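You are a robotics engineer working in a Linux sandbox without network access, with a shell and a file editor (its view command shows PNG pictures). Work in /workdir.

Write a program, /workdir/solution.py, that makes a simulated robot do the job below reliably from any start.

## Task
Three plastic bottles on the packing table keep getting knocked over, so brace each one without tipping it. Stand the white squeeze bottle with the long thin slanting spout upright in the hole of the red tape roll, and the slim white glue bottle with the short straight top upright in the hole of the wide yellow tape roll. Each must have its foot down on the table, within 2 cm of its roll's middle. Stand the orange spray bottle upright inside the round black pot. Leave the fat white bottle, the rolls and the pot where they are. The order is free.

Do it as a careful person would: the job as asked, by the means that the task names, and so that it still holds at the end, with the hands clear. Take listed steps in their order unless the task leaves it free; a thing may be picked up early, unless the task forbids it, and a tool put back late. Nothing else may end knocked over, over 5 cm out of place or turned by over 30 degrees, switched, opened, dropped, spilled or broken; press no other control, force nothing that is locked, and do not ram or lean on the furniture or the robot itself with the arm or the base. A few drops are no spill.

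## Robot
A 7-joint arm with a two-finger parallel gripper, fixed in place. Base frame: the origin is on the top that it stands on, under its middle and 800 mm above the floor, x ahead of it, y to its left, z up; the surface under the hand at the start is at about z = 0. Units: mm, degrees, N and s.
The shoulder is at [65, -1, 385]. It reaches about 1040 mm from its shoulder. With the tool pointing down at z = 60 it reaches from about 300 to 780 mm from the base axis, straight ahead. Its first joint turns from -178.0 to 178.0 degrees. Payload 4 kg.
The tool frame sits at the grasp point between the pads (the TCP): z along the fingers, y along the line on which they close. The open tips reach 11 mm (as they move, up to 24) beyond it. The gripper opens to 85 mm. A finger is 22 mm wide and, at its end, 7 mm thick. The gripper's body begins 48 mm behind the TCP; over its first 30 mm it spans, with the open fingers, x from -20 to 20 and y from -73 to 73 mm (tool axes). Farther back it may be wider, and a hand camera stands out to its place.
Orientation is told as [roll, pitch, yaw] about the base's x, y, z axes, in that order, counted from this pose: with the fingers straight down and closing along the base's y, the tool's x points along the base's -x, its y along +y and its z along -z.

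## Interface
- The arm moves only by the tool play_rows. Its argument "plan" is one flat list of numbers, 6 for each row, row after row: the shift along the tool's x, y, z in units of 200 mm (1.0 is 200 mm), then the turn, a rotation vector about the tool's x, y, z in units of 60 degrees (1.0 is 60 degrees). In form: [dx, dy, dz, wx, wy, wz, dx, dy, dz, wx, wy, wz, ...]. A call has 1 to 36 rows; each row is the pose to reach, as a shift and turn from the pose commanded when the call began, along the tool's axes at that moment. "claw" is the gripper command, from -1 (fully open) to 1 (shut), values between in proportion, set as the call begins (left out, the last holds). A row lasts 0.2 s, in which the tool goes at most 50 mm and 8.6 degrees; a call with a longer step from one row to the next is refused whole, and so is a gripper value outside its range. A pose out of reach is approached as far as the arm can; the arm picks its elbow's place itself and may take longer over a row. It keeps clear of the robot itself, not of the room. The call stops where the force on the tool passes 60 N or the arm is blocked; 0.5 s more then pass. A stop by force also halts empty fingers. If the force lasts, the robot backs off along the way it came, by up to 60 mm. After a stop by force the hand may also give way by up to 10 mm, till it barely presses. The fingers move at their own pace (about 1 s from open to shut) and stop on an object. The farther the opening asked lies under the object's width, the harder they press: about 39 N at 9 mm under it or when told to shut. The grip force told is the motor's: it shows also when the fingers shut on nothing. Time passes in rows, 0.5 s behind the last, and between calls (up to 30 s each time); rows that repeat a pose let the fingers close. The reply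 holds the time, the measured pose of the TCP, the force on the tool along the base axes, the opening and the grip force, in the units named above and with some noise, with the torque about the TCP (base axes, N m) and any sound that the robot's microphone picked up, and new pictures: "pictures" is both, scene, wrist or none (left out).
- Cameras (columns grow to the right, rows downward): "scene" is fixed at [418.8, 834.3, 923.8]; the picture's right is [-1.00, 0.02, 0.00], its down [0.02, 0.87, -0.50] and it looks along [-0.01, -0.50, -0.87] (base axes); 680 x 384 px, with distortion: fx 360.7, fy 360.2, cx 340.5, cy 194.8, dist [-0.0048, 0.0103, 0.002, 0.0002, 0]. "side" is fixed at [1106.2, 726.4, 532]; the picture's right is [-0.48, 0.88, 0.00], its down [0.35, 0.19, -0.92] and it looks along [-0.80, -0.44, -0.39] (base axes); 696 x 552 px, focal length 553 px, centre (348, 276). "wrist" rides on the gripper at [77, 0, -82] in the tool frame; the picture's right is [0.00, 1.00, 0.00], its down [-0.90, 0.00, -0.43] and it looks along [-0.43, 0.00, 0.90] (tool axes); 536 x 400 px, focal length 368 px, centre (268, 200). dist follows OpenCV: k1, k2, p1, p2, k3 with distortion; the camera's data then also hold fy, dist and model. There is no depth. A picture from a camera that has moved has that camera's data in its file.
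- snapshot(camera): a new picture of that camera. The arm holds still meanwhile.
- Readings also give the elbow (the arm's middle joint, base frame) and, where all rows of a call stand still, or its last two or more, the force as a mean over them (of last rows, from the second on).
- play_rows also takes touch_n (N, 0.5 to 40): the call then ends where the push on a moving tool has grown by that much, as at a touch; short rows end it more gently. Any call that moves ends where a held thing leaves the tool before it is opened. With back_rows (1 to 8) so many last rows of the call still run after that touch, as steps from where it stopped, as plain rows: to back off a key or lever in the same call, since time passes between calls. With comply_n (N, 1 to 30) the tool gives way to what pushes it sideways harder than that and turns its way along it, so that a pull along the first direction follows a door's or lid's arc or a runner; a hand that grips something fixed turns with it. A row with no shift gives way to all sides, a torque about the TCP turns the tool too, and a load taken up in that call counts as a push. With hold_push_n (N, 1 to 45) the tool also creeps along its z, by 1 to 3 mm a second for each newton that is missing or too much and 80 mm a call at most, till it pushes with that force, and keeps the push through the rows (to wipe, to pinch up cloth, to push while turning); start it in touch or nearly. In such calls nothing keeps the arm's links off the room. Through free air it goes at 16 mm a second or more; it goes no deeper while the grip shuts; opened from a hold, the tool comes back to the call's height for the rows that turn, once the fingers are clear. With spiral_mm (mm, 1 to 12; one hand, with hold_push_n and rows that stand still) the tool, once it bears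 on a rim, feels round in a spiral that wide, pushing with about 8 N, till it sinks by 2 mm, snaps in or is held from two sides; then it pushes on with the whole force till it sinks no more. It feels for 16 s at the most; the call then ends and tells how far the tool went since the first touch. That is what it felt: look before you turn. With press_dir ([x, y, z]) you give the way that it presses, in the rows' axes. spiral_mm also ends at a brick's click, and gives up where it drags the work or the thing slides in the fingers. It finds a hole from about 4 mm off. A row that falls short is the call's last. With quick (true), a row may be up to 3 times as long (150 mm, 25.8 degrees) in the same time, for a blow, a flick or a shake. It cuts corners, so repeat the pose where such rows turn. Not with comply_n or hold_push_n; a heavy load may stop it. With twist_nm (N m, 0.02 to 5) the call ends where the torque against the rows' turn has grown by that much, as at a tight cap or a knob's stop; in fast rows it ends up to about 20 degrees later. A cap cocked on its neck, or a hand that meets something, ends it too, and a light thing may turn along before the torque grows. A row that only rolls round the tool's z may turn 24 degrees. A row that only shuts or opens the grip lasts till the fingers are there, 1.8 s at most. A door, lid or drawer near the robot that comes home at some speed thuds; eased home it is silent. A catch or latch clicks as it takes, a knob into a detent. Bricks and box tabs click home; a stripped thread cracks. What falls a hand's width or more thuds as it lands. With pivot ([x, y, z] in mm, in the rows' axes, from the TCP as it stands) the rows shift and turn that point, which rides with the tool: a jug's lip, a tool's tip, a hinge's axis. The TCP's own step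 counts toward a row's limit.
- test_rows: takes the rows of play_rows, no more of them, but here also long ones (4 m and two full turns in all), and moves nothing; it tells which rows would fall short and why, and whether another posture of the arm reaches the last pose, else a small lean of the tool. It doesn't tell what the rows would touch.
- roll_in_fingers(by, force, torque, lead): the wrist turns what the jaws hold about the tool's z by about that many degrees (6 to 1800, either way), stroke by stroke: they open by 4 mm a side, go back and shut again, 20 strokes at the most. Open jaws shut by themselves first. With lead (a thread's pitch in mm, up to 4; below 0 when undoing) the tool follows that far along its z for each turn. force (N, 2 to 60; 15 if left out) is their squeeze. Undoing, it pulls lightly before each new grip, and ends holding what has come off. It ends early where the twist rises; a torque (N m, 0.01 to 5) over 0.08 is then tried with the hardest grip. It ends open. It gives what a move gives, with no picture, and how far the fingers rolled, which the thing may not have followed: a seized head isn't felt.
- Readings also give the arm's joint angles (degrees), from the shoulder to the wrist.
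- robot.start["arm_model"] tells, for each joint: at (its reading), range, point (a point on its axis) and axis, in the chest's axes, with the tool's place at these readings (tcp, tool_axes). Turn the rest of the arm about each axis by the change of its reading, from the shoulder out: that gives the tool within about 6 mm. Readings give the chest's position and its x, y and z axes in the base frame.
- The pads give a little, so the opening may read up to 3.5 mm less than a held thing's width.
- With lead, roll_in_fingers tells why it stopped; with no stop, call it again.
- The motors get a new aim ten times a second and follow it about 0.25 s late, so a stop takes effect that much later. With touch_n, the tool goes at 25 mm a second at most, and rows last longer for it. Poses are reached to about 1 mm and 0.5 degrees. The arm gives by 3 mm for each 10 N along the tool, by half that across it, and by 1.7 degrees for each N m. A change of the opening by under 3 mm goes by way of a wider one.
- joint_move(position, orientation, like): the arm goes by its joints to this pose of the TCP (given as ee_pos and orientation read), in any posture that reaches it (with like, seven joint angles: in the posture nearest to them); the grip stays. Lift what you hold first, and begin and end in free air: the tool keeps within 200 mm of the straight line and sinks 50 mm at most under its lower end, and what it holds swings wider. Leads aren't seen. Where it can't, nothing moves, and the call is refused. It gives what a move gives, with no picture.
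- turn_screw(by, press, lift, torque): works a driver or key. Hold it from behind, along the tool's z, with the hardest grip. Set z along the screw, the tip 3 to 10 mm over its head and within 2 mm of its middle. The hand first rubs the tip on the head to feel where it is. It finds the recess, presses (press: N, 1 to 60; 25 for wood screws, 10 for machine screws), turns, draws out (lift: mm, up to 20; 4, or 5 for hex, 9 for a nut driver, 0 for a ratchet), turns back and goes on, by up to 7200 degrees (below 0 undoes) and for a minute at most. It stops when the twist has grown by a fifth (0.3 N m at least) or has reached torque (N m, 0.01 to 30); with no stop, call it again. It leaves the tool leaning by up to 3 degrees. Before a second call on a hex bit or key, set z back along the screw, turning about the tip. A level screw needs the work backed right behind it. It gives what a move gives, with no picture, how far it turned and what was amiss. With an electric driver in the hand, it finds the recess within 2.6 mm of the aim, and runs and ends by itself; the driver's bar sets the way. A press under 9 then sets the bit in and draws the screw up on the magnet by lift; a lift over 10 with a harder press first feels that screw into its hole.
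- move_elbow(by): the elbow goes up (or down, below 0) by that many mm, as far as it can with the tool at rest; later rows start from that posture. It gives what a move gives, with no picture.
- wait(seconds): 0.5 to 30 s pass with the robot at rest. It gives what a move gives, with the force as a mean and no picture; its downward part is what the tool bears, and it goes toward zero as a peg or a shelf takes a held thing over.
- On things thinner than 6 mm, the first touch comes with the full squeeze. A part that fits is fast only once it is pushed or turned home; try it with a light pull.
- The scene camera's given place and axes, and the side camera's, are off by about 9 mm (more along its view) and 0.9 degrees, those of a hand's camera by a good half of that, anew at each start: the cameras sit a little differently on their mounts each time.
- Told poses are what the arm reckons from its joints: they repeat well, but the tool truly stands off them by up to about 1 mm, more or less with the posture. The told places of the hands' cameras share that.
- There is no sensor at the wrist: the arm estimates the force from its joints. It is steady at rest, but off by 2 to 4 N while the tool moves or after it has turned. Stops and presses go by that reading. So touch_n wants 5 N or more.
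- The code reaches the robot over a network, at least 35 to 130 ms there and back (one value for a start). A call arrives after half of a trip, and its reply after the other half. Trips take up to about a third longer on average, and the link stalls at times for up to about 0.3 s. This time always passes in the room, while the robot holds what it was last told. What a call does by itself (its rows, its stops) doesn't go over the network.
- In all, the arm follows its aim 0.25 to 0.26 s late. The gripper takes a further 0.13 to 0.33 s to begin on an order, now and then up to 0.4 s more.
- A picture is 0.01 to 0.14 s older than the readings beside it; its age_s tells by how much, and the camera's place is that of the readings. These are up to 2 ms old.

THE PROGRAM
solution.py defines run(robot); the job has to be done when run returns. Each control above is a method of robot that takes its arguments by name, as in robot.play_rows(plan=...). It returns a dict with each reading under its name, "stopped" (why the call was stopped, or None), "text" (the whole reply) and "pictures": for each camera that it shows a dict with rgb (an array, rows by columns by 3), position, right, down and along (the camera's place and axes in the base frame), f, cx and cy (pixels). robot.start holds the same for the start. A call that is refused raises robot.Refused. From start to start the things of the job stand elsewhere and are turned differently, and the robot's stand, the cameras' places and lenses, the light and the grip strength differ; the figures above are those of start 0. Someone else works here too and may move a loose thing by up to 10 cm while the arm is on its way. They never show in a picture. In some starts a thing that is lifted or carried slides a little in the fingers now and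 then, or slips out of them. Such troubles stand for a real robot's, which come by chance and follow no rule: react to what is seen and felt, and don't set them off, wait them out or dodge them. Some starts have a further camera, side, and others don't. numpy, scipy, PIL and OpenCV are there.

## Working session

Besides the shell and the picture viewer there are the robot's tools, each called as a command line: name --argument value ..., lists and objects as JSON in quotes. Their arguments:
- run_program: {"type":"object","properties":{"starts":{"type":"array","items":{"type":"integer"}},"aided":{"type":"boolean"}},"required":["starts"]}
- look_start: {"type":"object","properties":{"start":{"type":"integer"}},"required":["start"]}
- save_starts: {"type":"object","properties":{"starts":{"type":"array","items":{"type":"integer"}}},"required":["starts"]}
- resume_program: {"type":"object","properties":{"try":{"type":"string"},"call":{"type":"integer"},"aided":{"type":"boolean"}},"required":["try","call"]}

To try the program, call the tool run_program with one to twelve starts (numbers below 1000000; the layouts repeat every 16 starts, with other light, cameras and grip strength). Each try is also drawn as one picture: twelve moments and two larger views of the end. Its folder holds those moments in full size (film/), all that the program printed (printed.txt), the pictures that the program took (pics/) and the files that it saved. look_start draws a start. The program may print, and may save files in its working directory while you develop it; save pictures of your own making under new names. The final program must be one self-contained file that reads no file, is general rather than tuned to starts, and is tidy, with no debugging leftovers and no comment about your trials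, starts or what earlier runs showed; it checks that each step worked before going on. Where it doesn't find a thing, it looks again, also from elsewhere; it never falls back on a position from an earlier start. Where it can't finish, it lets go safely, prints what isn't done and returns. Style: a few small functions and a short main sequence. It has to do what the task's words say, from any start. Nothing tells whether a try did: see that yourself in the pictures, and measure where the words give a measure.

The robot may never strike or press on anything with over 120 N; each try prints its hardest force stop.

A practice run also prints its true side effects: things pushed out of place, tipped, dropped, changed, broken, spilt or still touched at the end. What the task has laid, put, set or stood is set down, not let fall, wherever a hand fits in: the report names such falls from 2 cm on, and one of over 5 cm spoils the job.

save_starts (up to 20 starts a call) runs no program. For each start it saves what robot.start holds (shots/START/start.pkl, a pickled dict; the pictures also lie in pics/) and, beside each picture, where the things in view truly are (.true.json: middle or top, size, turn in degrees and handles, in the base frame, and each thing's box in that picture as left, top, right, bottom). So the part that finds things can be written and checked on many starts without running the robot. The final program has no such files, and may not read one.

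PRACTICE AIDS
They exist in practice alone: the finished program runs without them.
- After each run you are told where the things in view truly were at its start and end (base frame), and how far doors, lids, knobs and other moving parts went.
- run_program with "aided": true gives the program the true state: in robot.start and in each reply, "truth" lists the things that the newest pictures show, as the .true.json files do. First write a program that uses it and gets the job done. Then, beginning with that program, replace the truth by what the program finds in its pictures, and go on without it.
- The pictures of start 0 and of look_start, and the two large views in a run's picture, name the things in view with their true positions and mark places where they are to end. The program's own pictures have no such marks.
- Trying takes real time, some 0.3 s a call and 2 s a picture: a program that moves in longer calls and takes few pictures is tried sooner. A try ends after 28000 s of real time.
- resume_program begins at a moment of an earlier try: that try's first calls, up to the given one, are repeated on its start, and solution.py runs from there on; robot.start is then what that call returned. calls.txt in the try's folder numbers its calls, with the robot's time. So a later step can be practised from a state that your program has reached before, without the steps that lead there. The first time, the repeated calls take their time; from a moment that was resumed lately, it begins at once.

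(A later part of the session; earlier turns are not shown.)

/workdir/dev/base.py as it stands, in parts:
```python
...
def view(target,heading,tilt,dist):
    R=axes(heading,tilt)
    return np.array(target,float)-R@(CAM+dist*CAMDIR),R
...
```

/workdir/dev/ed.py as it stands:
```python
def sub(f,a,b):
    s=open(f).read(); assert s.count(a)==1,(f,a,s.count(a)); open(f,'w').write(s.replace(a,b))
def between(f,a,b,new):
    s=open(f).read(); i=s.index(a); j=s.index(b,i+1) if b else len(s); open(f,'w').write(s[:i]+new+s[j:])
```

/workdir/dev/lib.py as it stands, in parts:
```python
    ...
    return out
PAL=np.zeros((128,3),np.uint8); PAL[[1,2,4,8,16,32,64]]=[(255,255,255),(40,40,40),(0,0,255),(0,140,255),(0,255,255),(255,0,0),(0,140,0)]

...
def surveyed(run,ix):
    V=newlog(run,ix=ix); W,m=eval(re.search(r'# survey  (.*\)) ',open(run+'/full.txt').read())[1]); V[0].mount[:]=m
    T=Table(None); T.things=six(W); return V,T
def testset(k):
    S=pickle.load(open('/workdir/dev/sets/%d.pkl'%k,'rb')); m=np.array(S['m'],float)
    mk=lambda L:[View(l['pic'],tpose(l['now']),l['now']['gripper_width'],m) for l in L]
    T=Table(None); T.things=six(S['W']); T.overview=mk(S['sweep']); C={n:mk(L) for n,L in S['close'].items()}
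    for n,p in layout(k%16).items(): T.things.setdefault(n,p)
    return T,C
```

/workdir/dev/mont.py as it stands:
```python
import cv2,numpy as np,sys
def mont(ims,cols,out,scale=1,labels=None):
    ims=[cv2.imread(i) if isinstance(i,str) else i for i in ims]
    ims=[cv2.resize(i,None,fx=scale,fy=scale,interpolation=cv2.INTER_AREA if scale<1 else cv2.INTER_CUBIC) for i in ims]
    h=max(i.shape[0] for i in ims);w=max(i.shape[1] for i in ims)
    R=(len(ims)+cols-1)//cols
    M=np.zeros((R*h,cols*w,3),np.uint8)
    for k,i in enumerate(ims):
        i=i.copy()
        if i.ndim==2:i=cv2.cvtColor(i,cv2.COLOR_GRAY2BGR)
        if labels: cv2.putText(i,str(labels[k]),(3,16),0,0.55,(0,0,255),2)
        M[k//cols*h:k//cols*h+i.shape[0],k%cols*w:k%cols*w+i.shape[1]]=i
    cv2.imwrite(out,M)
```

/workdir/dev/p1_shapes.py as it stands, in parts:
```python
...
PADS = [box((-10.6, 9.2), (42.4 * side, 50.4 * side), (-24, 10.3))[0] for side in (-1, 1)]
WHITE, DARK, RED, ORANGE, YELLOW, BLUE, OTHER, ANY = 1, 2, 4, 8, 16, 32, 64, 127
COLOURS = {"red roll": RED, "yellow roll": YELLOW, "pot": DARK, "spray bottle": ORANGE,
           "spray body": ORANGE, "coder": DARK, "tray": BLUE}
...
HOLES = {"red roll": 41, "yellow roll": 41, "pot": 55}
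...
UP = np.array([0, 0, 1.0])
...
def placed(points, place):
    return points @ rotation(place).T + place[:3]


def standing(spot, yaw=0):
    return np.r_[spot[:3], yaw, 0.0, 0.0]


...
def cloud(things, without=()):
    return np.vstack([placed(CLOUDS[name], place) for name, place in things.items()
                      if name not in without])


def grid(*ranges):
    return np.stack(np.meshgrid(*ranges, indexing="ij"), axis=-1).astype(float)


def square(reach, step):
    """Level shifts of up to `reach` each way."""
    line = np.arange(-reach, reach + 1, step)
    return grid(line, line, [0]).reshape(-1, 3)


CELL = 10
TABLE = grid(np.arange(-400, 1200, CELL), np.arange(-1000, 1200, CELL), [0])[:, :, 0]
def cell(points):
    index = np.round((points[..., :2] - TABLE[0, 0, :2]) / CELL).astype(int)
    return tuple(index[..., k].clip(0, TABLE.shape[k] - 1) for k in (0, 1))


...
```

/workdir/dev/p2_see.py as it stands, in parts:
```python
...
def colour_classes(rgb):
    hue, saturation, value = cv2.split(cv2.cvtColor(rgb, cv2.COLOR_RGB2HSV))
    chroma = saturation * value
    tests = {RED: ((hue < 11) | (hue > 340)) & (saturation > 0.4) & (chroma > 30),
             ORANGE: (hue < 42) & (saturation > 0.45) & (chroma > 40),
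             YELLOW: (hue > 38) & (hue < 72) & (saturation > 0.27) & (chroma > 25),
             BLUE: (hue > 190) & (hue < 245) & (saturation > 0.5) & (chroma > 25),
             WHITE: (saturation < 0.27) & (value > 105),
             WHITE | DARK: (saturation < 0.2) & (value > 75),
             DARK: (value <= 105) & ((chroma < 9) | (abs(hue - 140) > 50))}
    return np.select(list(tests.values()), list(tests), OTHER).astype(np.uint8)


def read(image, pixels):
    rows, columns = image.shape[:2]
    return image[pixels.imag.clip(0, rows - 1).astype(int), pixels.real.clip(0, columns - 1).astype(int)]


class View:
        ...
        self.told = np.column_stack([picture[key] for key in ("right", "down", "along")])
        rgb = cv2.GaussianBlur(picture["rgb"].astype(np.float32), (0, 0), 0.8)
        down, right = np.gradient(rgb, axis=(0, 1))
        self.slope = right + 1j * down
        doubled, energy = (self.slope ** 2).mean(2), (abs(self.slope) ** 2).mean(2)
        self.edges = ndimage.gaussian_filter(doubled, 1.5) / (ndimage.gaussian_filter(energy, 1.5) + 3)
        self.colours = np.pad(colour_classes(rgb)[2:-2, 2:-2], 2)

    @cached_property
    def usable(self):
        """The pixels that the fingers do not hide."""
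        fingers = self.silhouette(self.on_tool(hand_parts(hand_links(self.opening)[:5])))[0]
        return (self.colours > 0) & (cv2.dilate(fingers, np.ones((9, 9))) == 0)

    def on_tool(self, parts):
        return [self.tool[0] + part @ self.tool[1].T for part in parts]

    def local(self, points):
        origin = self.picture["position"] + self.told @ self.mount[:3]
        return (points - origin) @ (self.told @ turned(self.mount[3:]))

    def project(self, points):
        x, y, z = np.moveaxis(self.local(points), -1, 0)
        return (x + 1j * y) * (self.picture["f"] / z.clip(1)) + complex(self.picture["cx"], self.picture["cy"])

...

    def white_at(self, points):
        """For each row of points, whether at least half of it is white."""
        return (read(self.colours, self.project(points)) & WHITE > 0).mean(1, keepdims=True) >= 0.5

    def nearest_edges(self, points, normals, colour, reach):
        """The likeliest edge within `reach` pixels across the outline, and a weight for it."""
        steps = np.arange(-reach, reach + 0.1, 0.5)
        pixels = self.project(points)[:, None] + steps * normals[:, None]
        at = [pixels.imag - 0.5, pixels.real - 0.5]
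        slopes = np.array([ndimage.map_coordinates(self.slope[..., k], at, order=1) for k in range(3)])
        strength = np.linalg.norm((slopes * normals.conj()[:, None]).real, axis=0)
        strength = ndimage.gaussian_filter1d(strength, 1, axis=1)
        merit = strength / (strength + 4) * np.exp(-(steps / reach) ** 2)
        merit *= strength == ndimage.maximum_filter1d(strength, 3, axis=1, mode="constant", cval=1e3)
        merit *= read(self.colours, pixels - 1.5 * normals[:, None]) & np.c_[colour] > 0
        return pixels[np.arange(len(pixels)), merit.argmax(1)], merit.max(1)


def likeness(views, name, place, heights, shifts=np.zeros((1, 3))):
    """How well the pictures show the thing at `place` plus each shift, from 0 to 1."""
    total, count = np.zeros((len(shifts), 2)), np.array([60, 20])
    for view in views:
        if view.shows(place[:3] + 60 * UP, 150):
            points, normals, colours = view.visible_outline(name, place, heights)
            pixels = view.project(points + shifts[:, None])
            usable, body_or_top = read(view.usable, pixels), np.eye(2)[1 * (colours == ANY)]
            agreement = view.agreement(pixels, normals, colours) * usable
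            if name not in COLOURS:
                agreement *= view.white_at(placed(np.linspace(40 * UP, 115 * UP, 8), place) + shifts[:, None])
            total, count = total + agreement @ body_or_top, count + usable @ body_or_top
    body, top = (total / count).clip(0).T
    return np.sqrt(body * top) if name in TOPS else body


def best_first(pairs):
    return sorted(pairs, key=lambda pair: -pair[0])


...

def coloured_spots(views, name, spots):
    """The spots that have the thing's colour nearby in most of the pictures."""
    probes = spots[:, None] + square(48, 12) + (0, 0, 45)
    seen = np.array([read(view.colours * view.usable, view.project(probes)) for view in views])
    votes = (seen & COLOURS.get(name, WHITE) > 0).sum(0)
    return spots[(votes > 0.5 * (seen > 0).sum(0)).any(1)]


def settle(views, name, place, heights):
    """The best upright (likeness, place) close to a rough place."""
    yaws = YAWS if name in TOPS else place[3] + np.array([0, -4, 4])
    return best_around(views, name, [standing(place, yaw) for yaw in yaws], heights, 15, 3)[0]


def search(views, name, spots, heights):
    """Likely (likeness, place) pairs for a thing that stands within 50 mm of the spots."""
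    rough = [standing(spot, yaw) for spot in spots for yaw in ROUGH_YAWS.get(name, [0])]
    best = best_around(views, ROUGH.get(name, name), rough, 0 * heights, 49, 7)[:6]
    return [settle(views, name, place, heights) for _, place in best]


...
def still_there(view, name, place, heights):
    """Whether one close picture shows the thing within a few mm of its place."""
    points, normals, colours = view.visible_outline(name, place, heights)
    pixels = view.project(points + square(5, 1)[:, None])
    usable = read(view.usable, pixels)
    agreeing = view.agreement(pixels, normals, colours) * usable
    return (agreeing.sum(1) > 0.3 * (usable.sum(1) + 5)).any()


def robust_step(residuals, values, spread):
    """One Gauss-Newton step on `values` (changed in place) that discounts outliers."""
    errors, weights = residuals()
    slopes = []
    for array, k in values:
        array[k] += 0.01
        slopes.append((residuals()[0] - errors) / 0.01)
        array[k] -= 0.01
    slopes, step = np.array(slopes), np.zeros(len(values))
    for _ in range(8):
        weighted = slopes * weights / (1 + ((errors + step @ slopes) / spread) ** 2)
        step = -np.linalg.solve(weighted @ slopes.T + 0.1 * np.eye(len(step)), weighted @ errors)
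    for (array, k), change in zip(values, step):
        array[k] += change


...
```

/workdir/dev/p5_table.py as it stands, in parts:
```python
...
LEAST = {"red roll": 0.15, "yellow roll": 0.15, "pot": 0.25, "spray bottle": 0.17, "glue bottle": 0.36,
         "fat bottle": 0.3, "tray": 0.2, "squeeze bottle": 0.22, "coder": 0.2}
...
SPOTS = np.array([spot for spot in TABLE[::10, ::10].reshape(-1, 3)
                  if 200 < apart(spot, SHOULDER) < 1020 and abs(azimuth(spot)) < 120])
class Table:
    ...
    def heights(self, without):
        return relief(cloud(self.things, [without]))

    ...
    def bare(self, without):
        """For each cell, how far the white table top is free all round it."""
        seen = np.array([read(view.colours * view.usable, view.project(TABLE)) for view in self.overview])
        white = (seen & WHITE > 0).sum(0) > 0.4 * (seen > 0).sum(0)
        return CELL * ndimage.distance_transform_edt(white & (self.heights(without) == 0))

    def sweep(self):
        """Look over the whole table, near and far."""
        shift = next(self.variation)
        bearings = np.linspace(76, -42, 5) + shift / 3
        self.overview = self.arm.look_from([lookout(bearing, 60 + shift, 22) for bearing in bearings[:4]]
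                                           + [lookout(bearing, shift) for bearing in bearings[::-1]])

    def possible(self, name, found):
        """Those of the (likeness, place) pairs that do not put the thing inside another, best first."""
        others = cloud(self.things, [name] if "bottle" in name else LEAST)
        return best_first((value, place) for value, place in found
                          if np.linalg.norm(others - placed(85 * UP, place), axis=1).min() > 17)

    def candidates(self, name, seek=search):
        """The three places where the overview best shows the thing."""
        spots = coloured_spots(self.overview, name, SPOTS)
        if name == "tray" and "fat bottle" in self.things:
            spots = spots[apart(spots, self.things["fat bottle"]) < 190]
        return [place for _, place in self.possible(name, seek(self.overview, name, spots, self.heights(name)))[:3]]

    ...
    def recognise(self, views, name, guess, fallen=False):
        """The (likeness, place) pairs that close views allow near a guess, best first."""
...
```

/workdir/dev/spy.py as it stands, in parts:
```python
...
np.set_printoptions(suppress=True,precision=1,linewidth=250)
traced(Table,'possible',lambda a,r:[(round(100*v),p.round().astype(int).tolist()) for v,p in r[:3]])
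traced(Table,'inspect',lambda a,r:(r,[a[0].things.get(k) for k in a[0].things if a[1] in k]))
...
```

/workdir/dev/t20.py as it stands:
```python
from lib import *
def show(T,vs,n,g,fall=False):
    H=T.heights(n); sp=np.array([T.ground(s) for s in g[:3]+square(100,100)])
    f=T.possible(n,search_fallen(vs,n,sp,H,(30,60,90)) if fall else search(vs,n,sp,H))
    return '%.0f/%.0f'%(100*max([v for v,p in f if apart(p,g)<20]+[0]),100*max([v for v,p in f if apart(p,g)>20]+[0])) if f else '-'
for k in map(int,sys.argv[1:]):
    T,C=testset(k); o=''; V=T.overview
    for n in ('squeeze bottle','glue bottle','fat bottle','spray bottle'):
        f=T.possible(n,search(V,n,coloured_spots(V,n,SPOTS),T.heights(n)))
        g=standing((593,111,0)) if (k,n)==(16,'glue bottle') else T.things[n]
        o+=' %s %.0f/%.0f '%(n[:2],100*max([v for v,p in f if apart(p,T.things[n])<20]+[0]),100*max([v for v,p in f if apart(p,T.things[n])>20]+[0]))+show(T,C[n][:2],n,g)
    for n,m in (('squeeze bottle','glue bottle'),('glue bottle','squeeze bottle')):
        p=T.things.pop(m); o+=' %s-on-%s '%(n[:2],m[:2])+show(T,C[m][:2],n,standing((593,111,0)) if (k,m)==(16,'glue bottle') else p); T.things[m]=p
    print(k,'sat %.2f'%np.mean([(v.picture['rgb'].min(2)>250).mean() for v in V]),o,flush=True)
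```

```bash
cd /workdir/dev; export OMP_NUM_THREADS=1 OPENBLAS_NUM_THREADS=1; python - <<'E'
from ed import *
sub('p1_shapes.py','WHITE, DARK, RED, ORANGE, YELLOW, BLUE, OTHER, ANY = 1, 2, 4, 8, 16, 32, 64, 127','WHITE, DARK, RED, ORANGE, YELLOW, BLUE, GREEN, OTHER, ANY = 1, 2, 4, 8, 16, 32, 64, 128, 255')
f='p2_see.py'
sub(f,'''             WHITE: (saturation < 0.27) & (value > 105),
             WHITE | DARK: (saturation < 0.2) & (value > 75),
             DARK: (value <= 105) & ((chroma < 9) | (abs(hue - 140) > 50))}''','''             WHITE: (saturation < 0.27) & (value > 105),
             WHITE | DARK: (saturation < 0.2) & (value > 75),
             GREEN: (abs(hue - 140) < 50) & (chroma > 9),
             DARK: value <= 105}''')
sub(f,'''    def on_tool(self, parts):''','''    @cached_property
    def telling(self):
        """How much each pixel counts: little in glare, nothing by the green floor and coils."""
        glare = ndimage.uniform_filter(self.picture["rgb"].min(2), 5) > 250
        green = cv2.dilate(cv2.erode(self.colours & GREEN, np.ones((3, 3))), np.ones((13, 13)))
        return self.usable * (green == 0) * np.where(glare, GL, 1).astype(np.float32)

    def on_tool(self, parts):''')
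between(f,'    def white_at','    def nearest_edges','')
sub(f,'''            usable, body_or_top = read(view.usable, pixels), np.eye(2)[1 * (colours == ANY)]
            agreement = view.agreement(pixels, normals, colours) * usable
            if name not in COLOURS:
                agreement *= view.white_at(placed(np.linspace(40 * UP, 115 * UP, 8), place) + shifts[:, None])
            total, count = total + agreement @ body_or_top, count + usable @ body_or_top
''','''            weights, body_or_top = read(view.telling, pixels), np.eye(2)[1 * (colours == ANY)]
            total += view.agreement(pixels, normals, colours) * weights @ body_or_top
            count = count + weights @ body_or_top
''')
sub('lib.py','PAL=np.zeros((128,3),np.uint8); PAL[[1,2,4,8,16,32,64]]=[','import os\nGL=float(os.environ.get("GL",0.2))\nPAL=np.zeros((256,3),np.uint8); PAL[[3,128,1,2,4,8,16,32,64]]=[(150,150,150),(255,0,255),')
E
(GL=0.1 python t20.py 16 110 17 > a.txt &  GL=0.3 python t20.py 16 110 100  > b.txt; wait); cat a.txt b.txt
cat > t19.py <<'E'
from lib import *
ims=[]
for k in (16,23):
    T,C=testset(k); vs=[T.overview[1],C['pot'][0]]
    for v in vs: ims+=[v.picture['rgb'][...,::-1],PAL[v.colours],(v.telling*255).astype(np.uint8)]
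mont(ims,3,'../v/t19.png',0.7)
E
python t19.py
```

```text
16 sat 0.34  sq 46/34 42/21 gl 49/42 41/16 fa 64/47 56/37 sp 34/16 34/12 sq-on-gl 17/16 gl-on-sq 27/21
110 sat 0.03  sq 45/26 50/17 gl 60/31 70/35 fa 61/29 63/25 sp 50/20 52/0 sq-on-gl 30/27 gl-on-sq 43/19
17 sat 0.00  sq 43/33 40/20 gl 64/43 62/24 fa 51/32 55/14 sp 51/0 50/0 sq-on-gl 33/25 gl-on-sq 26/14
16 sat 0.34  sq 46/30 42/20 gl 43/42 35/13 fa 65/40 56/36 sp 32/15 32/0 sq-on-gl 14/18 gl-on-sq 27/20
110 sat 0.03  sq 45/26 50/17 gl 60/31 70/35 fa 61/29 63/25 sp 50/20 52/0 sq-on-gl 29/27 gl-on-sq 43/19
100 sat 0.00  sq 36/30 40/37 gl 70/34 72/21 fa 55/36 55/18 sp 50/0 51/0 sq-on-gl 40/27 gl-on-sq 11/29
```

View /workdir/v/t19.png

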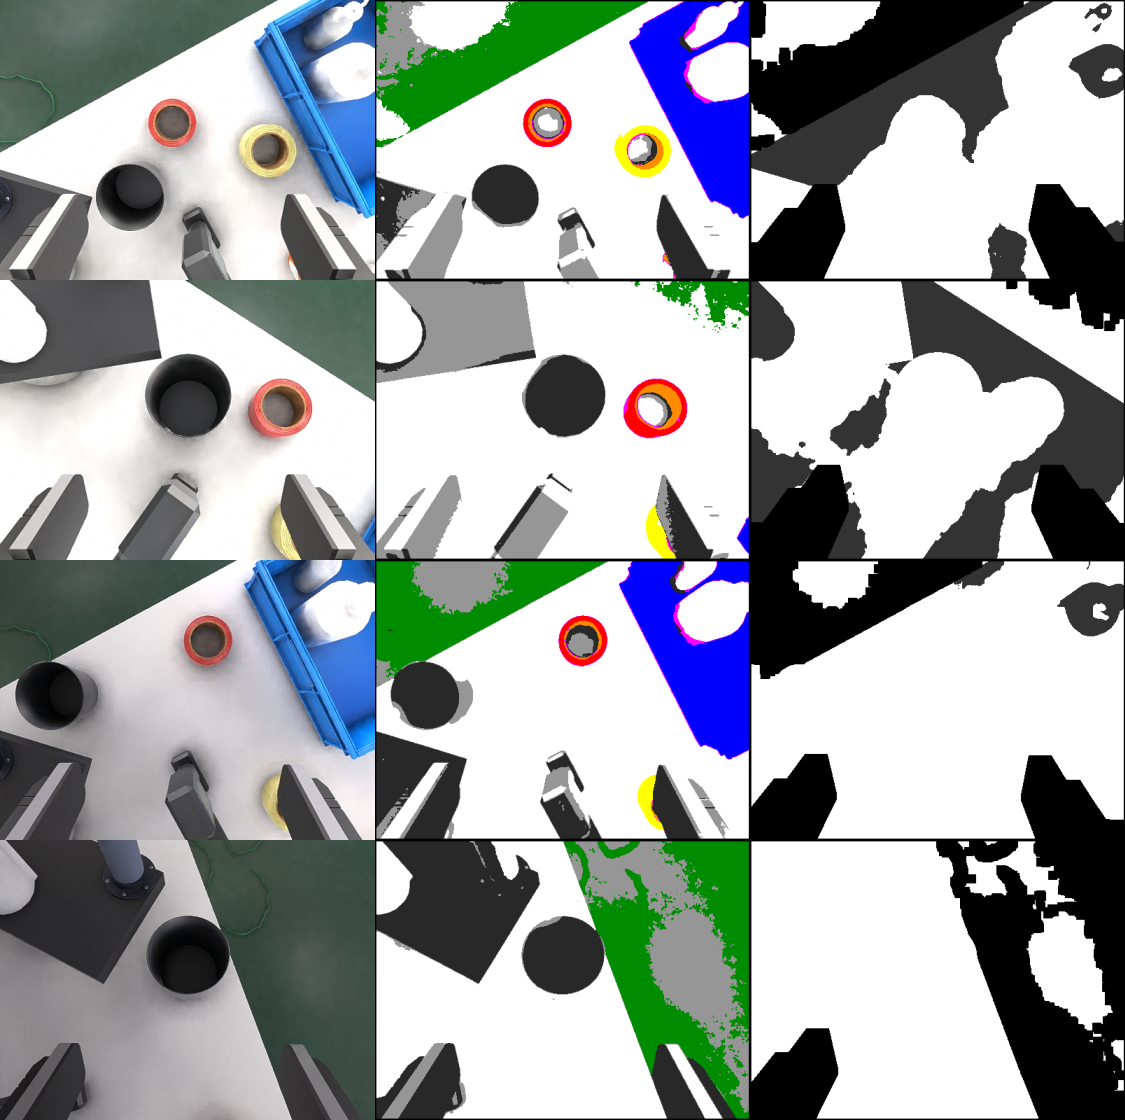

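```bash
cd /workdir/dev; export OMP_NUM_THREADS=1 OPENBLAS_NUM_THREADS=1; cat > t19.py <<'E'
from lib import *
import glob
def stats(rgb,m):
    h,s,v=cv2.split(cv2.cvtColor(cv2.GaussianBlur(rgb.astype(np.float32),(0,0),0.8),cv2.COLOR_RGB2HSV)); return h[m],s[m],v[m]
for k in (16,17,18,19,22,23,27,28,100,101,102,110):
    T,C=testset(k); o=''
    for nm,pts in (('floor',grid(np.arange(-200,100,10),np.arange(600,900,10),[0]).reshape(-1,3)),('table',grid(np.arange(800,950,5),np.arange(0,100,5),[0]).reshape(-1,3))):
        H=[]
        for v in T.overview:
            px=v.project(pts); ok=read(v.usable,px)
            hsv=cv2.cvtColor(cv2.GaussianBlur(v.picture['rgb'].astype(np.float32),(0,0),0.8),cv2.COLOR_RGB2HSV); H.append(read(hsv,px)[ok])
        H=np.vstack(H)*(1,100,1); o+=' %s h%s s%s v%s'%(nm,*[np.percentile(H[:,j],(2,20,50,98)).round().astype(int) for j in range(3)])
    print(k,o)
E
python t19.py
```

```text
16  floor h[141 144 146 152] s[16 20 22 28] v[ 83  93 100 111] table h[  3  63 180 354] s[0 0 0 0] v[254 255 255 255]
17  floor h[143 146 148 155] s[14 17 22 28] v[ 64  70  84 105] table h[ 24  46 123 319] s[0 0 1 3] v[162 204 227 254]
18  floor h[140 143 145 151] s[12 16 20 26] v[ 75  79  86 101] table h[  1   9 350 359] s[2 2 3 3] v[221 226 232 246]
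19  floor h[116 119 123 132] s[13 18 20 26] v[61 64 72 86] table h[36 37 39 41] s[ 9  9 10 11] v[158 203 218 242]
22  floor h[151 154 156 170] s[16 19 22 29] v[58 65 70 79] table h[259 269 279 307] s[1 1 2 2] v[177 182 188 192]
23  floor h[143 146 148 154] s[13 18 21 27] v[ 63  70  75 108] table h[ 23 333 339 354] s[ 2  2  2 65] v[193 202 208 242]
27  floor h[128 133 136 142] s[14 19 23 28] v[49 53 56 65] table h[ 9 11 12 16] s[ 8  9  9 10] v[180 187 217 228]
28  floor h[138 143 145 153] s[16 21 24 30] v[65 71 75 87] table h[  2  19  37 356] s[0 1 1 2] v[205 212 217 232]
100  floor h[161 163 165 171] s[19 24 27 31] v[61 63 65 70] table h[226 227 229 232] s[7 7 7 8] v[187 199 208 222]
101  floor h[139 143 147 156] s[18 23 26 32] v[54 56 59 65] table h[  7  24  34 351] s[1 1 2 5] v[158 179 185 242]
102  floor h[140 143 145 153] s[15 17 19 26] v[ 70  86  94 104] table h[32 41 48 73] s[1 2 2 3] v[201 209 215 229]
110  floor h[ 81  98 103 116] s[ 9 15 17 25] v[ 76  84  90 105] table h[ 10  53 214 346] s[ 0  0 50 90] v[ 94 156 177 255]
```

```bash
cd /workdir/dev; export OMP_NUM_THREADS=1 OPENBLAS_NUM_THREADS=1; python - <<'E'
from ed import *
f='p2_see.py'
sub(f,'''             WHITE: (saturation < 0.27) & (value > 105),
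             WHITE | DARK: (saturation < 0.2) & (value > 75),
             GREEN: (abs(hue - 140) < 50) & (chroma > 9),
''','''             GREEN: (abs(hue - 135) < 50) & (saturation > value / 1000) & (chroma > 8),
             WHITE: (saturation < 0.27) & (value > 105),
             WHITE | DARK: (saturation < 0.2) & (value > 75),
''')
between(f,'    @cached_property\n    def telling','    def on_tool','''    @cached_property
    def telling(self):
        """How much each pixel tells of a white outline: little in glare, nothing amid green wires."""
        glare = ndimage.uniform_filter(self.picture["rgb"].min(2), 5) > 250
        wires = ndimage.uniform_filter((self.colours == GREEN) * abs(self.slope[..., 1]), 15) > WI
        return np.where(glare, GL, ~wires).astype(np.float32)

''')
sub(f,'''    def nearest_edges''','''    def white_at(self, points):
        """For each row of points, whether at least half of it is white."""
        return (read(self.colours, self.project(points)) & WHITE > 0).mean(1, keepdims=True) >= 0.5

    def nearest_edges''')
sub(f,'''            weights, body_or_top = read(view.telling, pixels), np.eye(2)[1 * (colours == ANY)]
            total += view.agreement(pixels, normals, colours) * weights @ body_or_top
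            count = count + weights @ body_or_top
''','''            weights, body_or_top = read(view.telling, pixels) * read(view.usable, pixels), np.eye(2)[1 * (colours == ANY)]
            agreement = view.agreement(pixels, normals, colours) * weights
            if name not in COLOURS:
                agreement *= view.white_at(placed(np.linspace(40 * UP, 115 * UP, 8), place) + shifts[:, None])
            total, count = total + agreement @ body_or_top, count + weights @ body_or_top
''')
sub('lib.py','import os\n','import os\nWI=float(os.environ.get("WI",1000))\n')
E
cat > t21.py <<'E'
from lib import *
for k in map(int,sys.argv[1:]):
    T,C=testset(k); V=T.overview
    for n in ('glue bottle','squeeze bottle'):
        f=T.possible(n,search(V,n,coloured_spots(V,n,SPOTS),T.heights(n)))
        print(k,n[:2],[(round(100*v),p[:2].round().astype(int).tolist()) for v,p in f])
E
GL=0.1 python t21.py 16 17 110; GL=0.1 WI=3 python t21.py 16 17 110
cat > t19.py <<'E'
from lib import *
ims=[]
for k in (16,23):
    T,C=testset(k); vs=[T.overview[1],T.overview[5]]
    for v in vs: ims+=[v.picture['rgb'][...,::-1],PAL[v.colours],(v.telling*255).astype(np.uint8)]
mont(ims,3,'../v/t19.png',0.7)
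E
WI=3 python t19.py
```

```text
16 gl [(46, [768, 197]), (45, [672, -186]), (34, [507, -269]), (30, [372, -528]), (17, [463, 161])]
16 sq [(46, [476, 675]), (40, [679, -183]), (30, [500, -268]), (26, [344, 664]), (20, [462, 152])]
17 gl [(56, [776, 79]), (28, [497, -335]), (27, [301, -468]), (25, [862, -11])]
17 sq [(44, [478, 817]), (32, [496, -335]), (25, [868, -4]), (23, [859, -56]), (21, [283, -482])]
110 gl [(60, [572, -535]), (33, [355, -618]), (33, [358, -614]), (25, [482, -621]), (16, [351, -125])]
110 sq [(44, [813, 142]), (39, [352, -625]), (38, [355, -627]), (26, [551, -717]), (10, [357, -113])]
16 gl [(46, [768, 197]), (43, [665, -179]), (32, [507, -265]), (17, [463, 161]), (15, [462, 160])]
16 sq [(46, [476, 675]), (37, [670, -177]), (20, [462, 152]), (18, [494, -305]), (17, [235, 404])]
17 gl [(56, [776, 79]), (26, [415, -467]), (26, [501, -339]), (25, [862, -11]), (24, [302, -460])]
17 sq [(41, [478, 817]), (28, [355, -522]), (28, [500, -338]), (23, [859, -56]), (21, [421, -461])]
110 gl [(60, [572, -535]), (28, [349, -618]), (26, [348, -617]), (25, [482, -621]), (16, [351, -125])]
110 sq [(44, [813, 142]), (34, [351, -621]), (29, [517, -704]), (26, [551, -717]), (10, [357, -113])]
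```

View /workdir/v/t19.png

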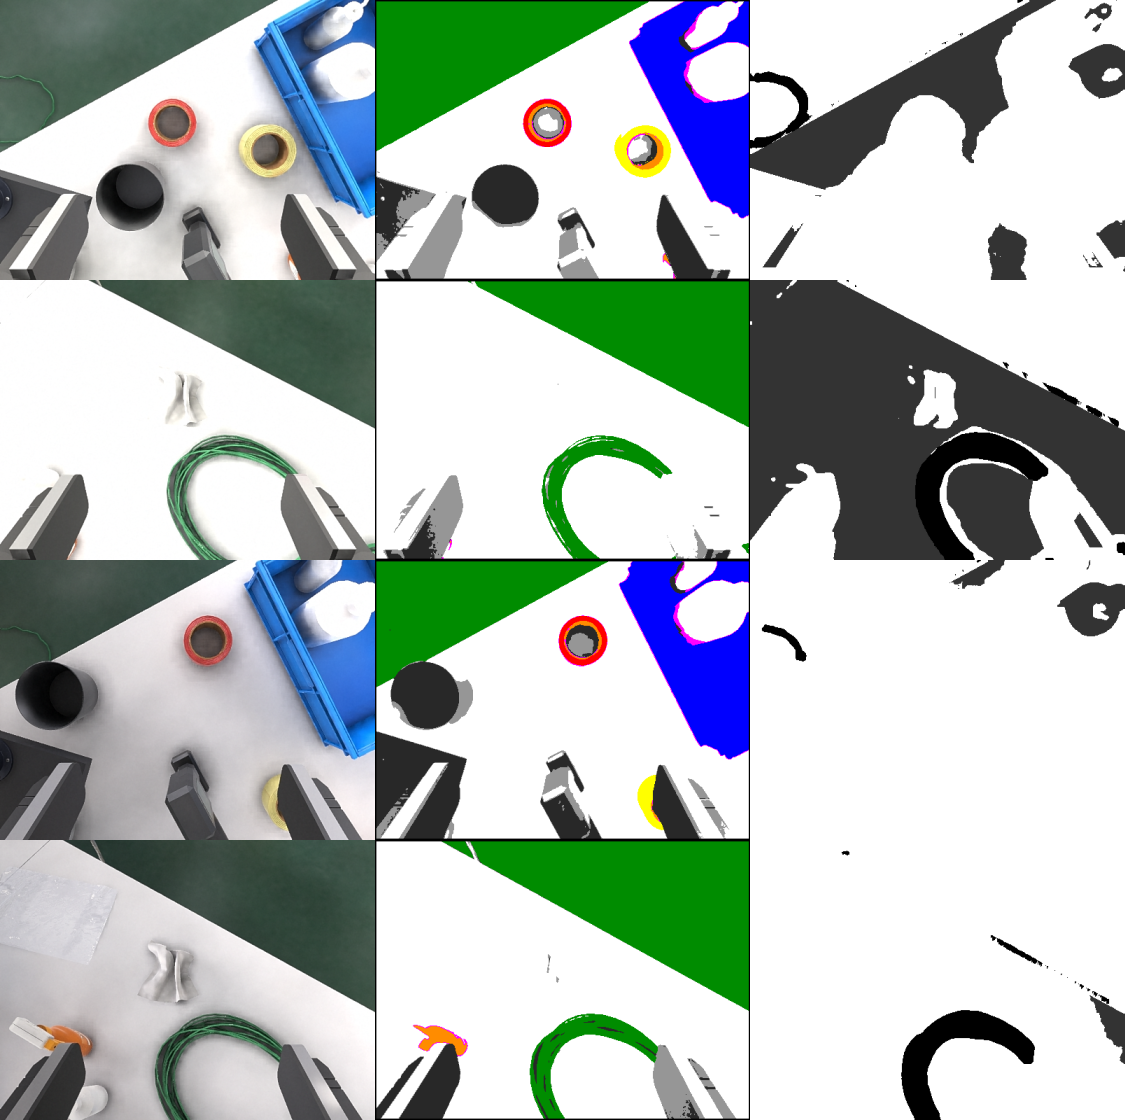

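```bash
cd /workdir/dev; export OMP_NUM_THREADS=1 OPENBLAS_NUM_THREADS=1; grep -n "possible glue" ../runs/011_start16/full.txt | head -12 | cut -c1-170
cat > t22.py <<'E'
from lib import *
import lib
V,T=surveyed('../runs/011_start16',set(range(19,31))|{163,164,165,166})
for gl,wi in ((1,1000),(0.15,1000),(0.15,3),(0.15,0.7)):
    lib.GL=gl; lib.WI=wi
    for v in V: v.__dict__.pop('telling',0)
    o=''
    for vs,g in ((V[0:2],(507,-269)),(V[4:6],(672,-186)),(V[8:10],(372,-528)),(V[12:14],(593,111)),(V[12:16],(593,111))):
        for n in('glue bottle','squeeze bottle'):
            f=T.recognise(vs,n,standing((*g,0))); o+=' %s %s'%(n[:2],[(round(100*v),*p[:2].round().astype(int).tolist()) for v,p in f[:1]])
    print(gl,wi,o)
E
python t22.py
```

```text
63:# possible glue bottle [(32, [442, -242, 0, 4, 0, 0]), (29, [672, -183, 0, -4, 0, 0]), (29, [765, 197, 0, -4, 0, 0])] 0.0s
70:# possible glue bottle [(17, [500, -297, 0, 4, 0, 0]), (17, [500, -299, 0, 0, 0, 0]), (17, [500, -297, 0, 4, 0, 0])] 0.0s
77:# possible glue bottle [(19, [487, -298, 33, 94, 50, 66]), (19, [495, -326, 12, 96, 58, 90]), (19, [491, -282, 21, 88, 45, 66])] 0.0s
85:# possible glue bottle [(15, [514, -289, 0, 4, 0, 0]), (13, [651, -218, 0, 0, 0, 0]), (13, [645, -219, 0, 4, 0, 0])] 0.0s
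92:# possible glue bottle [(21, [689, -200, 7, 218, 25, 150]), (20, [687, -204, 11, 214, 25, 354]), (18, [694, -211, 9, 198, 25, 162])] 0.0s
100:# possible glue bottle [(23, [768, 197, 0, 0, 0, 0]), (23, [768, 197, 0, 0, 0, 0]), (11, [746, 161, 0, 0, 0, 0])] 0.0s
107:# possible glue bottle [(33, [768, 197, 0, 0, 0, 0]), (33, [768, 197, 0, 0, 0, 0]), (26, [769, 195, 1, 166, 20, 210])] 0.0s
131:# possible glue bottle [(51, [768, 197, 0, -4, 0, 0]), (46, [764, 197, 0, 0, 0, 0]), (28, [521, 610, 0, 4, 0, 0])] 0.0s
137:# possible glue bottle [(35, [768, 197, 0, -4, 0, 0]), (35, [768, 197, 0, -4, 0, 0]), (14, [750, 143, 0, 0, 0, 0])] 0.0s
144:# possible glue bottle [(33, [768, 197, 0, 0, 0, 0]), (33, [768, 197, 0, 0, 0, 0]), (23, [769, 195, -7, 118, 3, 174])] 0.0s
152:# possible glue bottle [(31, [767, 197, 0, 0, 0, 0]), (31, [767, 197, 0, 0, 0, 0]), (16, [745, 161, 0, 0, 0, 0])] 0.0s
159:# possible glue bottle [(35, [767, 197, 0, 0, 0, 0]), (35, [767, 197, 0, 0, 0, 0]), (26, [768, 200, -7, 262, 3, 294])] 0.0s
1 1000  gl [(17, 503, -297)] sq [(20, 510, -323)] gl [(17, 514, -291)] sq [(21, 653, -161)] gl [(0, 208, -692)] sq [(0, 208, -692)] gl [(25, 593, 111)] sq [(11, 601, 29)] gl [(26, 593, 111)] sq [(12, 595, 26)]
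0.15 1000  gl [(30, 503, -297)] sq [(29, 500, -300)] gl [(25, 514, -291)] sq [(27, 514, -291)] gl [(0, 208, -692)] sq [(0, 208, -692)] gl [(39, 593, 111)] sq [(19, 642, -7)] gl [(47, 596, 111)] sq [(26, 595, 26)]
0.15 3  gl [(28, 506, -300)] sq [(27, 552, -203)] gl [(25, 514, -289)] sq [(26, 651, -168)] gl [(0, 208, -692)] sq [(0, 208, -692)] gl [(39, 593, 111)] sq [(16, 581, 114)] gl [(47, 596, 111)] sq [(23, 495, 127)]
0.15 0.7  gl [(25, 504, -297)] sq [(24, 550, -206)] gl [(23, 517, -277)] sq [(23, 651, -172)] gl [(0, 208, -692)] sq [(0, 208, -692)] gl [(39, 593, 111)] sq [(16, 581, 114)] gl [(47, 596, 111)] sq [(23, 495, 127)]
```

```bash
cd /workdir/dev; export OMP_NUM_THREADS=1 OPENBLAS_NUM_THREADS=1; cat > t19.py <<'E'
from lib import *
ims=[]
for k in (16,17,18,19,22,23,27,28,100,101,110):
    T,C=testset(k)
    seen=np.array([read(v.colours*v.usable,v.project(TABLE)) for v in T.overview])
    g=(seen==GREEN).sum(0)>0.5*(seen>0).sum(0); D=10*ndimage.distance_transform_edt(~g)
    print(k,{n[:3]:round(D[cell(p)]) for n,p in T.things.items() if 'bottle' in n or n in HOLES},[round(D[cell(np.array(p))]) for p in ((503,-297),(653,-161),(550,-206),(672,-186),(510,-323),(689,-200))] if k==16 else '')
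    if k in(16,19,23,110):
        B=T.bare(''); im=np.dstack([(B>0)*120+(B>50)*130,(B>0)*120+(B>50)*130+g*200,(B>0)*120+(B>50)*130+((seen>0).sum(0)==0)*80]).clip(0,255).astype(np.uint8)
        im=cv2.resize(im,None,fx=3,fy=3,interpolation=0)
        for n,p in T.things.items(): c=cell(p); cv2.putText(im,n[:3],(int(c[1]*3),int(c[0]*3)),0,.5,(0,0,255),1); cv2.circle(im,(int(c[1]*3),int(c[0]*3)),3,(255,0,255),-1)
        ims.append(im)
mont(ims,2,'../v/t19.png',1)
E
python t19.py;  grep -h "possible squeeze" ../runs/01*/full.txt | sed 's/.*bottle \[(//' | cut -d']' -f1 | awk -F'[,\\[ ]+' '{ if ($6==0) print $1}' | sort -n | uniq -c | tr '\n' ';' | tr -s ' '
```

```text
16 {'red': 135, 'yel': 276, 'pot': 219, 'spr': 260, 'glu': 304, 'fat': 206, 'squ': 114} [40, 30, 50, 50, 51, 45]
17 {'red': 99, 'yel': 361, 'pot': 290, 'spr': 324, 'glu': 71, 'fat': 215, 'squ': 127} 
18 {'red': 364, 'yel': 350, 'pot': 110, 'spr': 377, 'glu': 152, 'fat': 205, 'squ': 113} 
19 {'red': 78, 'yel': 347, 'pot': 276, 'spr': 538, 'glu': 248, 'fat': 205, 'squ': 120} 
22 {'red': 149, 'yel': 276, 'pot': 136, 'spr': 510, 'glu': 238, 'fat': 205, 'squ': 120} 
23 {'red': 128, 'yel': 293, 'pot': 99, 'spr': 206, 'glu': 150, 'fat': 212, 'squ': 120} 
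27 {'red': 198, 'yel': 330, 'pot': 112, 'spr': 252, 'glu': 114, 'fat': 205, 'squ': 120} 
28 {'red': 255, 'yel': 340, 'pot': 184, 'spr': 503, 'glu': 283, 'fat': 198, 'squ': 113} 
100 {'red': 262, 'yel': 383, 'pot': 67, 'spr': 240, 'glu': 410, 'fat': 212, 'squ': 120} 
101 {'red': 226, 'yel': 286, 'pot': 198, 'spr': 351, 'glu': 184, 'fat': 212, 'squ': 120} 
110 {'red': 300, 'yel': 205, 'pot': 200, 'spr': 525, 'glu': 143, 'fat': 220, 'squ': 130} 
 1 13; 1 16; 1 17; 2 19; 3 20; 3 21; 3 22; 6 23; 9 24; 3 25; 3 26; 5 27; 1 28; 1 29; 1 32; 1 35; 2 39; 2 41; 3 42; 8 43; 6 44; 2 45; 4 46; 3 47; 2 50; 1 51; 3 52; 1 53; 1 55; 1 58; 2 60; 1 61;
```

View /workdir/v/t19.png

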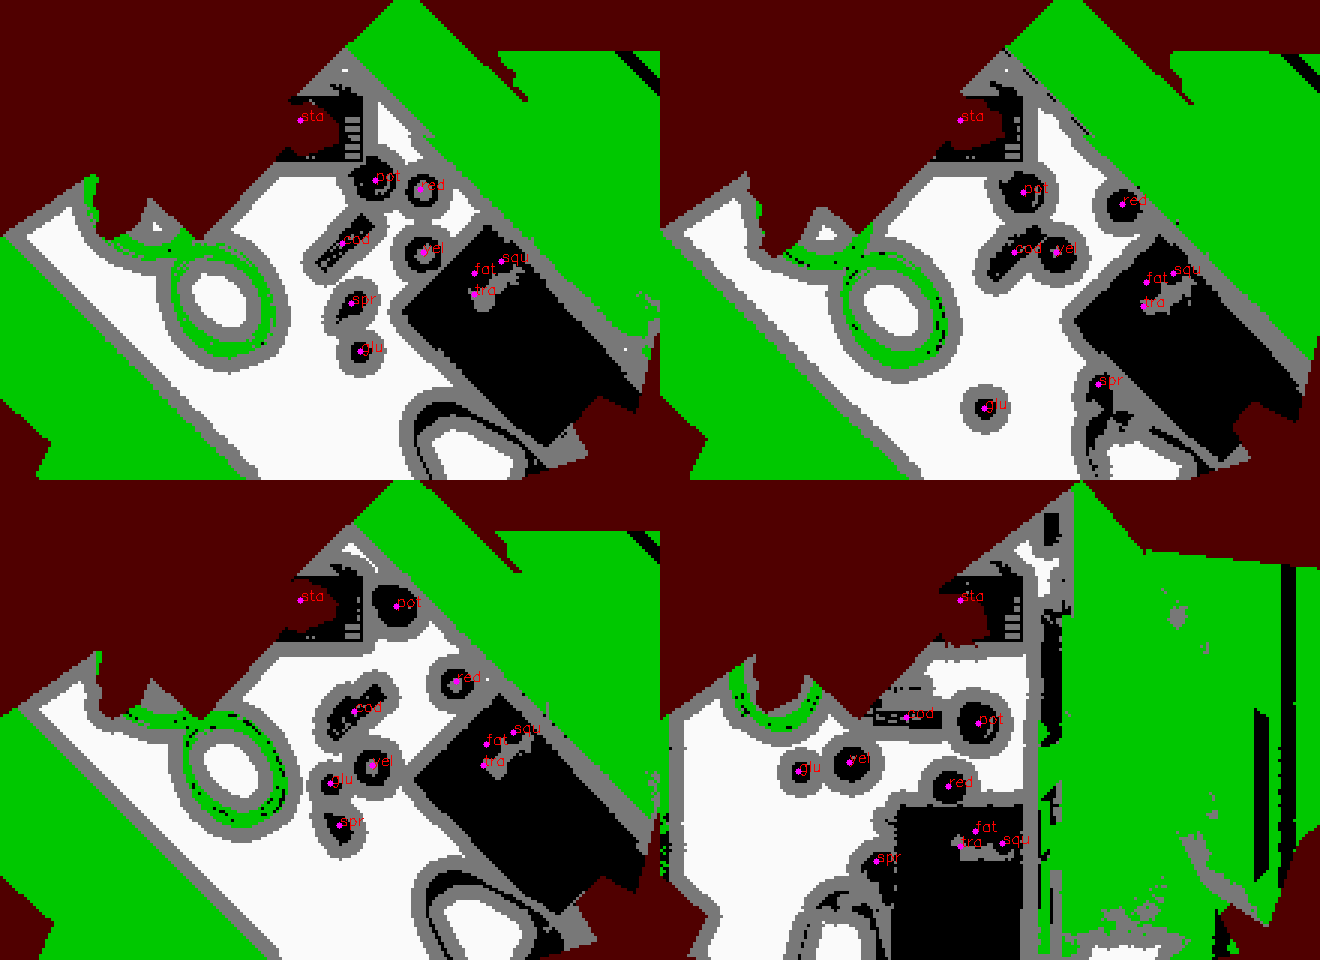

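```bash
cd /workdir/dev; export OMP_NUM_THREADS=1 OPENBLAS_NUM_THREADS=1; python - <<'E'
from ed import *
f='p2_see.py'
between(f,'    @cached_property\n    def telling','    def on_tool','''    @cached_property
    def weights(self):
        """How much each pixel counts: in glare, a missing edge says little."""
        glare = ndimage.uniform_filter(self.picture["rgb"].min(2), 5) > 250
        return self.usable * np.where(glare, 0.2, 1).astype(np.float32)

''')
between(f,'    def white_at','    def nearest_edges','')
between(f,'            weights, body_or_top = read(view.telling','    body, top = ','''            weights, body_or_top = read(view.weights, pixels), np.eye(2)[1 * (colours == ANY)]
            total += view.agreement(pixels, normals, colours) * weights @ body_or_top
            count = count + weights @ body_or_top
''')
between(f,'    usable = read(view.usable, pixels)\n    agreeing','\n\ndef robust_step','''    weights = read(view.weights, pixels)
    agreeing = view.agreement(pixels, normals, colours) * weights
    return (agreeing.sum(1) > 0.3 * (weights.sum(1) + 5)).any()
''')
between(f,'def coloured_spots','def settle','''def seen_as(views, points, colour):
    """Whether the points have this colour in most of the pictures that show them."""
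    seen = np.array([read(view.colours * view.usable, view.project(points)) for view in views])
    return (seen & colour > 0).sum(0) > 0.45 * (seen > 0).sum(0)


''')
f='p5_table.py'
between(f,'        seen = np.array([read','\n    def sweep','''        free = seen_as(self.overview, TABLE, WHITE) & (self.heights(without) == 0)
        return CELL * ndimage.distance_transform_edt(free)
''')
between(f,'    def possible','        if name == "tray" and','''    def weighed(self, name, found):
        """The (likeness, place) pairs, best first: none inside another thing, and less for those
        by the green coils and floor, whose many edges fit any outline a little."""
        others = cloud(self.things, [name] if "bottle" in name else LEAST)
        by_green = ndimage.distance_transform_edt(~seen_as(self.overview, TABLE, GREEN)) * CELL < 60
        middles = [placed(85 * UP, place) for _, place in found]
        return best_first((value - 0.15 * (name not in COLOURS and by_green[cell(middle)]), place)
                          for (value, place), middle in zip(found, middles)
                          if np.linalg.norm(others - middle, axis=1).min() > 17)

    def candidates(self, name, seek=search):
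        """The three places where the overview best shows the thing."""
        probes = SPOTS[:, None] + square(48, 12) + 45 * UP
        spots = SPOTS[seen_as(self.overview, probes, COLOURS.get(name, WHITE)).any(1)]
''')
s=open(f).read().replace('self.possible','self.weighed'); open(f,'w').write(s)
s=open('spy.py').read().replace("'possible'","'weighed'"); open('spy.py','w').write(s)
s=open('ev.py').read().replace("# possible","# weighed"); open('ev.py','w').write(s)
for f in('t20.py','t21.py'):
    s=open(f).read().replace('T.possible','T.weighed'); open(f,'w').write(s)
open('lib.py','a').write('''def coloured_spots(V,n,S): return S[seen_as(V,S[:,None]+square(48,12)+45*UP,COLOURS.get(n,WHITE)).any(1)]
''')
E
(python t20.py 16 17 18 19 22 23 > a.txt &  python t20.py 27 28 100 101 102 110 > b.txt; wait); cat a.txt b.txt; python t21.py 16 17 110
grep -h -B1 "held thing" ../runs/01*/full.txt | cut -c1-200 | sed 's/\[[^]]*,[^]]*,[^]]*,[^]]*\]//' | head -40
```

```text
16 sat 0.34  sq 46/24 42/20 gl 46/27 38/14 fa 64/37 56/36 sp 33/15 33/0 sq-on-gl 16/19 gl-on-sq 27/20
17 sat 0.00  sq 44/17 44/20 gl 64/16 62/21 fa 51/32 55/14 sp 51/0 50/0 sq-on-gl 33/18 gl-on-sq 26/14
18 sat 0.00  sq 40/23 43/0 gl 78/25 69/19 fa 54/29 56/14 sp 43/0 45/0 sq-on-gl 27/30 gl-on-sq 25/0
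19 sat 0.00  sq 42/31 45/0 gl 57/27 65/21 fa 62/37 60/13 sp 52/19 52/0 sq-on-gl 22/18 gl-on-sq 31/12
22 sat 0.00  sq 43/28 43/0 gl 74/30 67/12 fa 59/29 55/34 sp 55/0 52/0 sq-on-gl 24/9 gl-on-sq 30/0
23 sat 0.02  sq 43/27 45/14 gl 80/28 71/24 fa 59/44 54/18 sp 55/0 52/0 sq-on-gl 28/20 gl-on-sq 29/13
27 sat 0.00  sq 39/32 45/1 gl 76/30 64/23 fa 62/30 62/16 sp 54/13 55/0 sq-on-gl 29/16 gl-on-sq 30/0
28 sat 0.01  sq 46/26 45/14 gl 72/15 67/13 fa 63/34 57/20 sp 50/0 50/0 sq-on-gl 23/15 gl-on-sq 32/9
100 sat 0.00  sq 40/30 50/10 gl 70/28 72/21 fa 55/34 55/17 sp 50/0 51/0 sq-on-gl 40/27 gl-on-sq 11/14
101 sat 0.00  sq 40/27 42/9 gl 73/24 70/18 fa 59/28 59/15 sp 50/17 48/11 sq-on-gl 28/21 gl-on-sq 29/13
102 sat 0.00  sq 44/29 44/13 gl 68/17 68/14 fa 49/33 58/23 sp 55/0 46/0 sq-on-gl 24/11 gl-on-sq 32/20
110 sat 0.03  sq 45/24 50/6 gl 60/18 70/22 fa 61/25 63/25 sp 50/20 52/0 sq-on-gl 29/22 gl-on-sq 43/6
16 gl [(46, [768, 197]), (27, [672, -186]), (16, [449, -228]), (16, [463, 161]), (15, [506, -271]), (14, [372, -528])]
16 sq [(46, [476, 675]), (24, [679, -183]), (23, [232, 407]), (19, [451, -239]), (19, [462, 152])]
17 gl [(64, [776, 79]), (16, [469, 224]), (15, [346, -503]), (13, [371, -487]), (13, [497, -335])]
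17 sq [(44, [478, 817]), (17, [496, -335]), (16, [357, -498])]
110 gl [(60, [572, -535]), (18, [355, -618]), (18, [358, -614]), (13, [402, -646])]
110 sq [(45, [813, 142]), (24, [352, -625]), (22, [397, -655]), (22, [397, -657])]
116 play 535.3 [407.4, 267.3, 261.4]  [-0.3, -0.7, -7.6] 24.1 32.9 
117 play 538.7 [123.8, 367.3, 313.9]  [-0.4, -0.7, -0.9] 0.0 24.3 stopped in row 14: the held thing left the tool; the commanded pose is
--
85 play 397.8 [424.5, 707.6, 138.9]  [0.6, 0.2, 1.9] 30.4 36.8 
86 play 402.8 [346.9, 478.2, 248.1]  [0.2, 0.6, 0.7] 0.0 28.4 stopped in row 20: the held thing left the tool; the commanded pose is
--
196 play 909.8 [657.7, 296.6, 211.5]  [1.5, -0.7, 2.5] 24.0 37.1 
197 play 913.9 [351.8, 338.2, 262.2]  [0.0, -0.2, 1.9] 0.0 29.9 stopped in row 18: the held thing left the tool; the commanded pose is
--
305 play 1329.0 [789.1, 80.2, 80.5]  [1.1, 1.1, 3.3] 60.2 36.8 
306 play 1331.0 [745.0, 123.8, 167.5]  [1.4, 1.9, 2.3] 47.4 0.0 stopped in row 8: the held thing left the tool; the commanded pose is 
--
322 play 1391.5 [791.4, 80.9, 80.3]  [3.0, 0.0, 2.5] 59.2 37.1 
323 play 1393.5 [745.7, 124.9, 169.9]  [0.5, 0.9, 2.6] 47.4 0.1 stopped in row 8: the held thing left the tool; the commanded pose is 
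--
89 play 381.6 [427.9, 705.6, 138.2]  [-9.2, -2.3, 5.3] 30.0 33.4 
90 play 383.6 [429.5, 705.2, 290.3]  [-9.2, -2.8, 2.1] 0.0 27.6 stopped in row 7: the held thing left the tool; the commanded pose is 
--
173 play 699.4 [782.3, 439.5, 212.5]  [-4.6, -1.1, 1.1] 24.2 33.9 
174 play 704.6 [347.0, 333.7, 263.1]  [1.7, 1.2, -0.8] 0.0 27.2 stopped in row 24: the held thing left the tool; the commanded pose is
--
194 play 778.2 [450.5, 300.1, 212.0]  [-1.2, 4.6, 2.2] 24.2 33.8 
195 play 780.1 [378.9, 316.4, 282.4]  [0.1, 0.5, 1.4] 0.0 27.7 stopped in row 7: the held thing left the tool; the commanded pose is 
--
461 play 1905.5 [605.5, 177.7, 213.6]  [-0.8, -4.2, 2.1] 24.0 29.8 
462 play 1909.8 [340.4, 314.7, 276.5]  [-2.1, -4.0, -0.2] 0.0 22.6 stopped in row 19: the held thing left the tool; the commanded pose is
--
109 play 343.5 [463.3, 807.6, 139.0]  [0.8, -0.6, -2.0] 30.4 29.7 
110 play 345.3 [460.8, 807.1, 343.6]  [0.5, -0.6, -1.8] 0.0 24.3 stopped in row 6: the held thing left the tool; the commanded pose is 
--
577 play 2311.3 [670.5, 231.4, 135.5]  [0.1, 1.9, 1.5] 30.4 25.2 
578 play 2313.2 [661.1, 238.0, 230.9]  [-1.4, 4.3, 1.4] 0.0 20.1 stopped in row 7: the held thing left the tool; the commanded pose is 
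```

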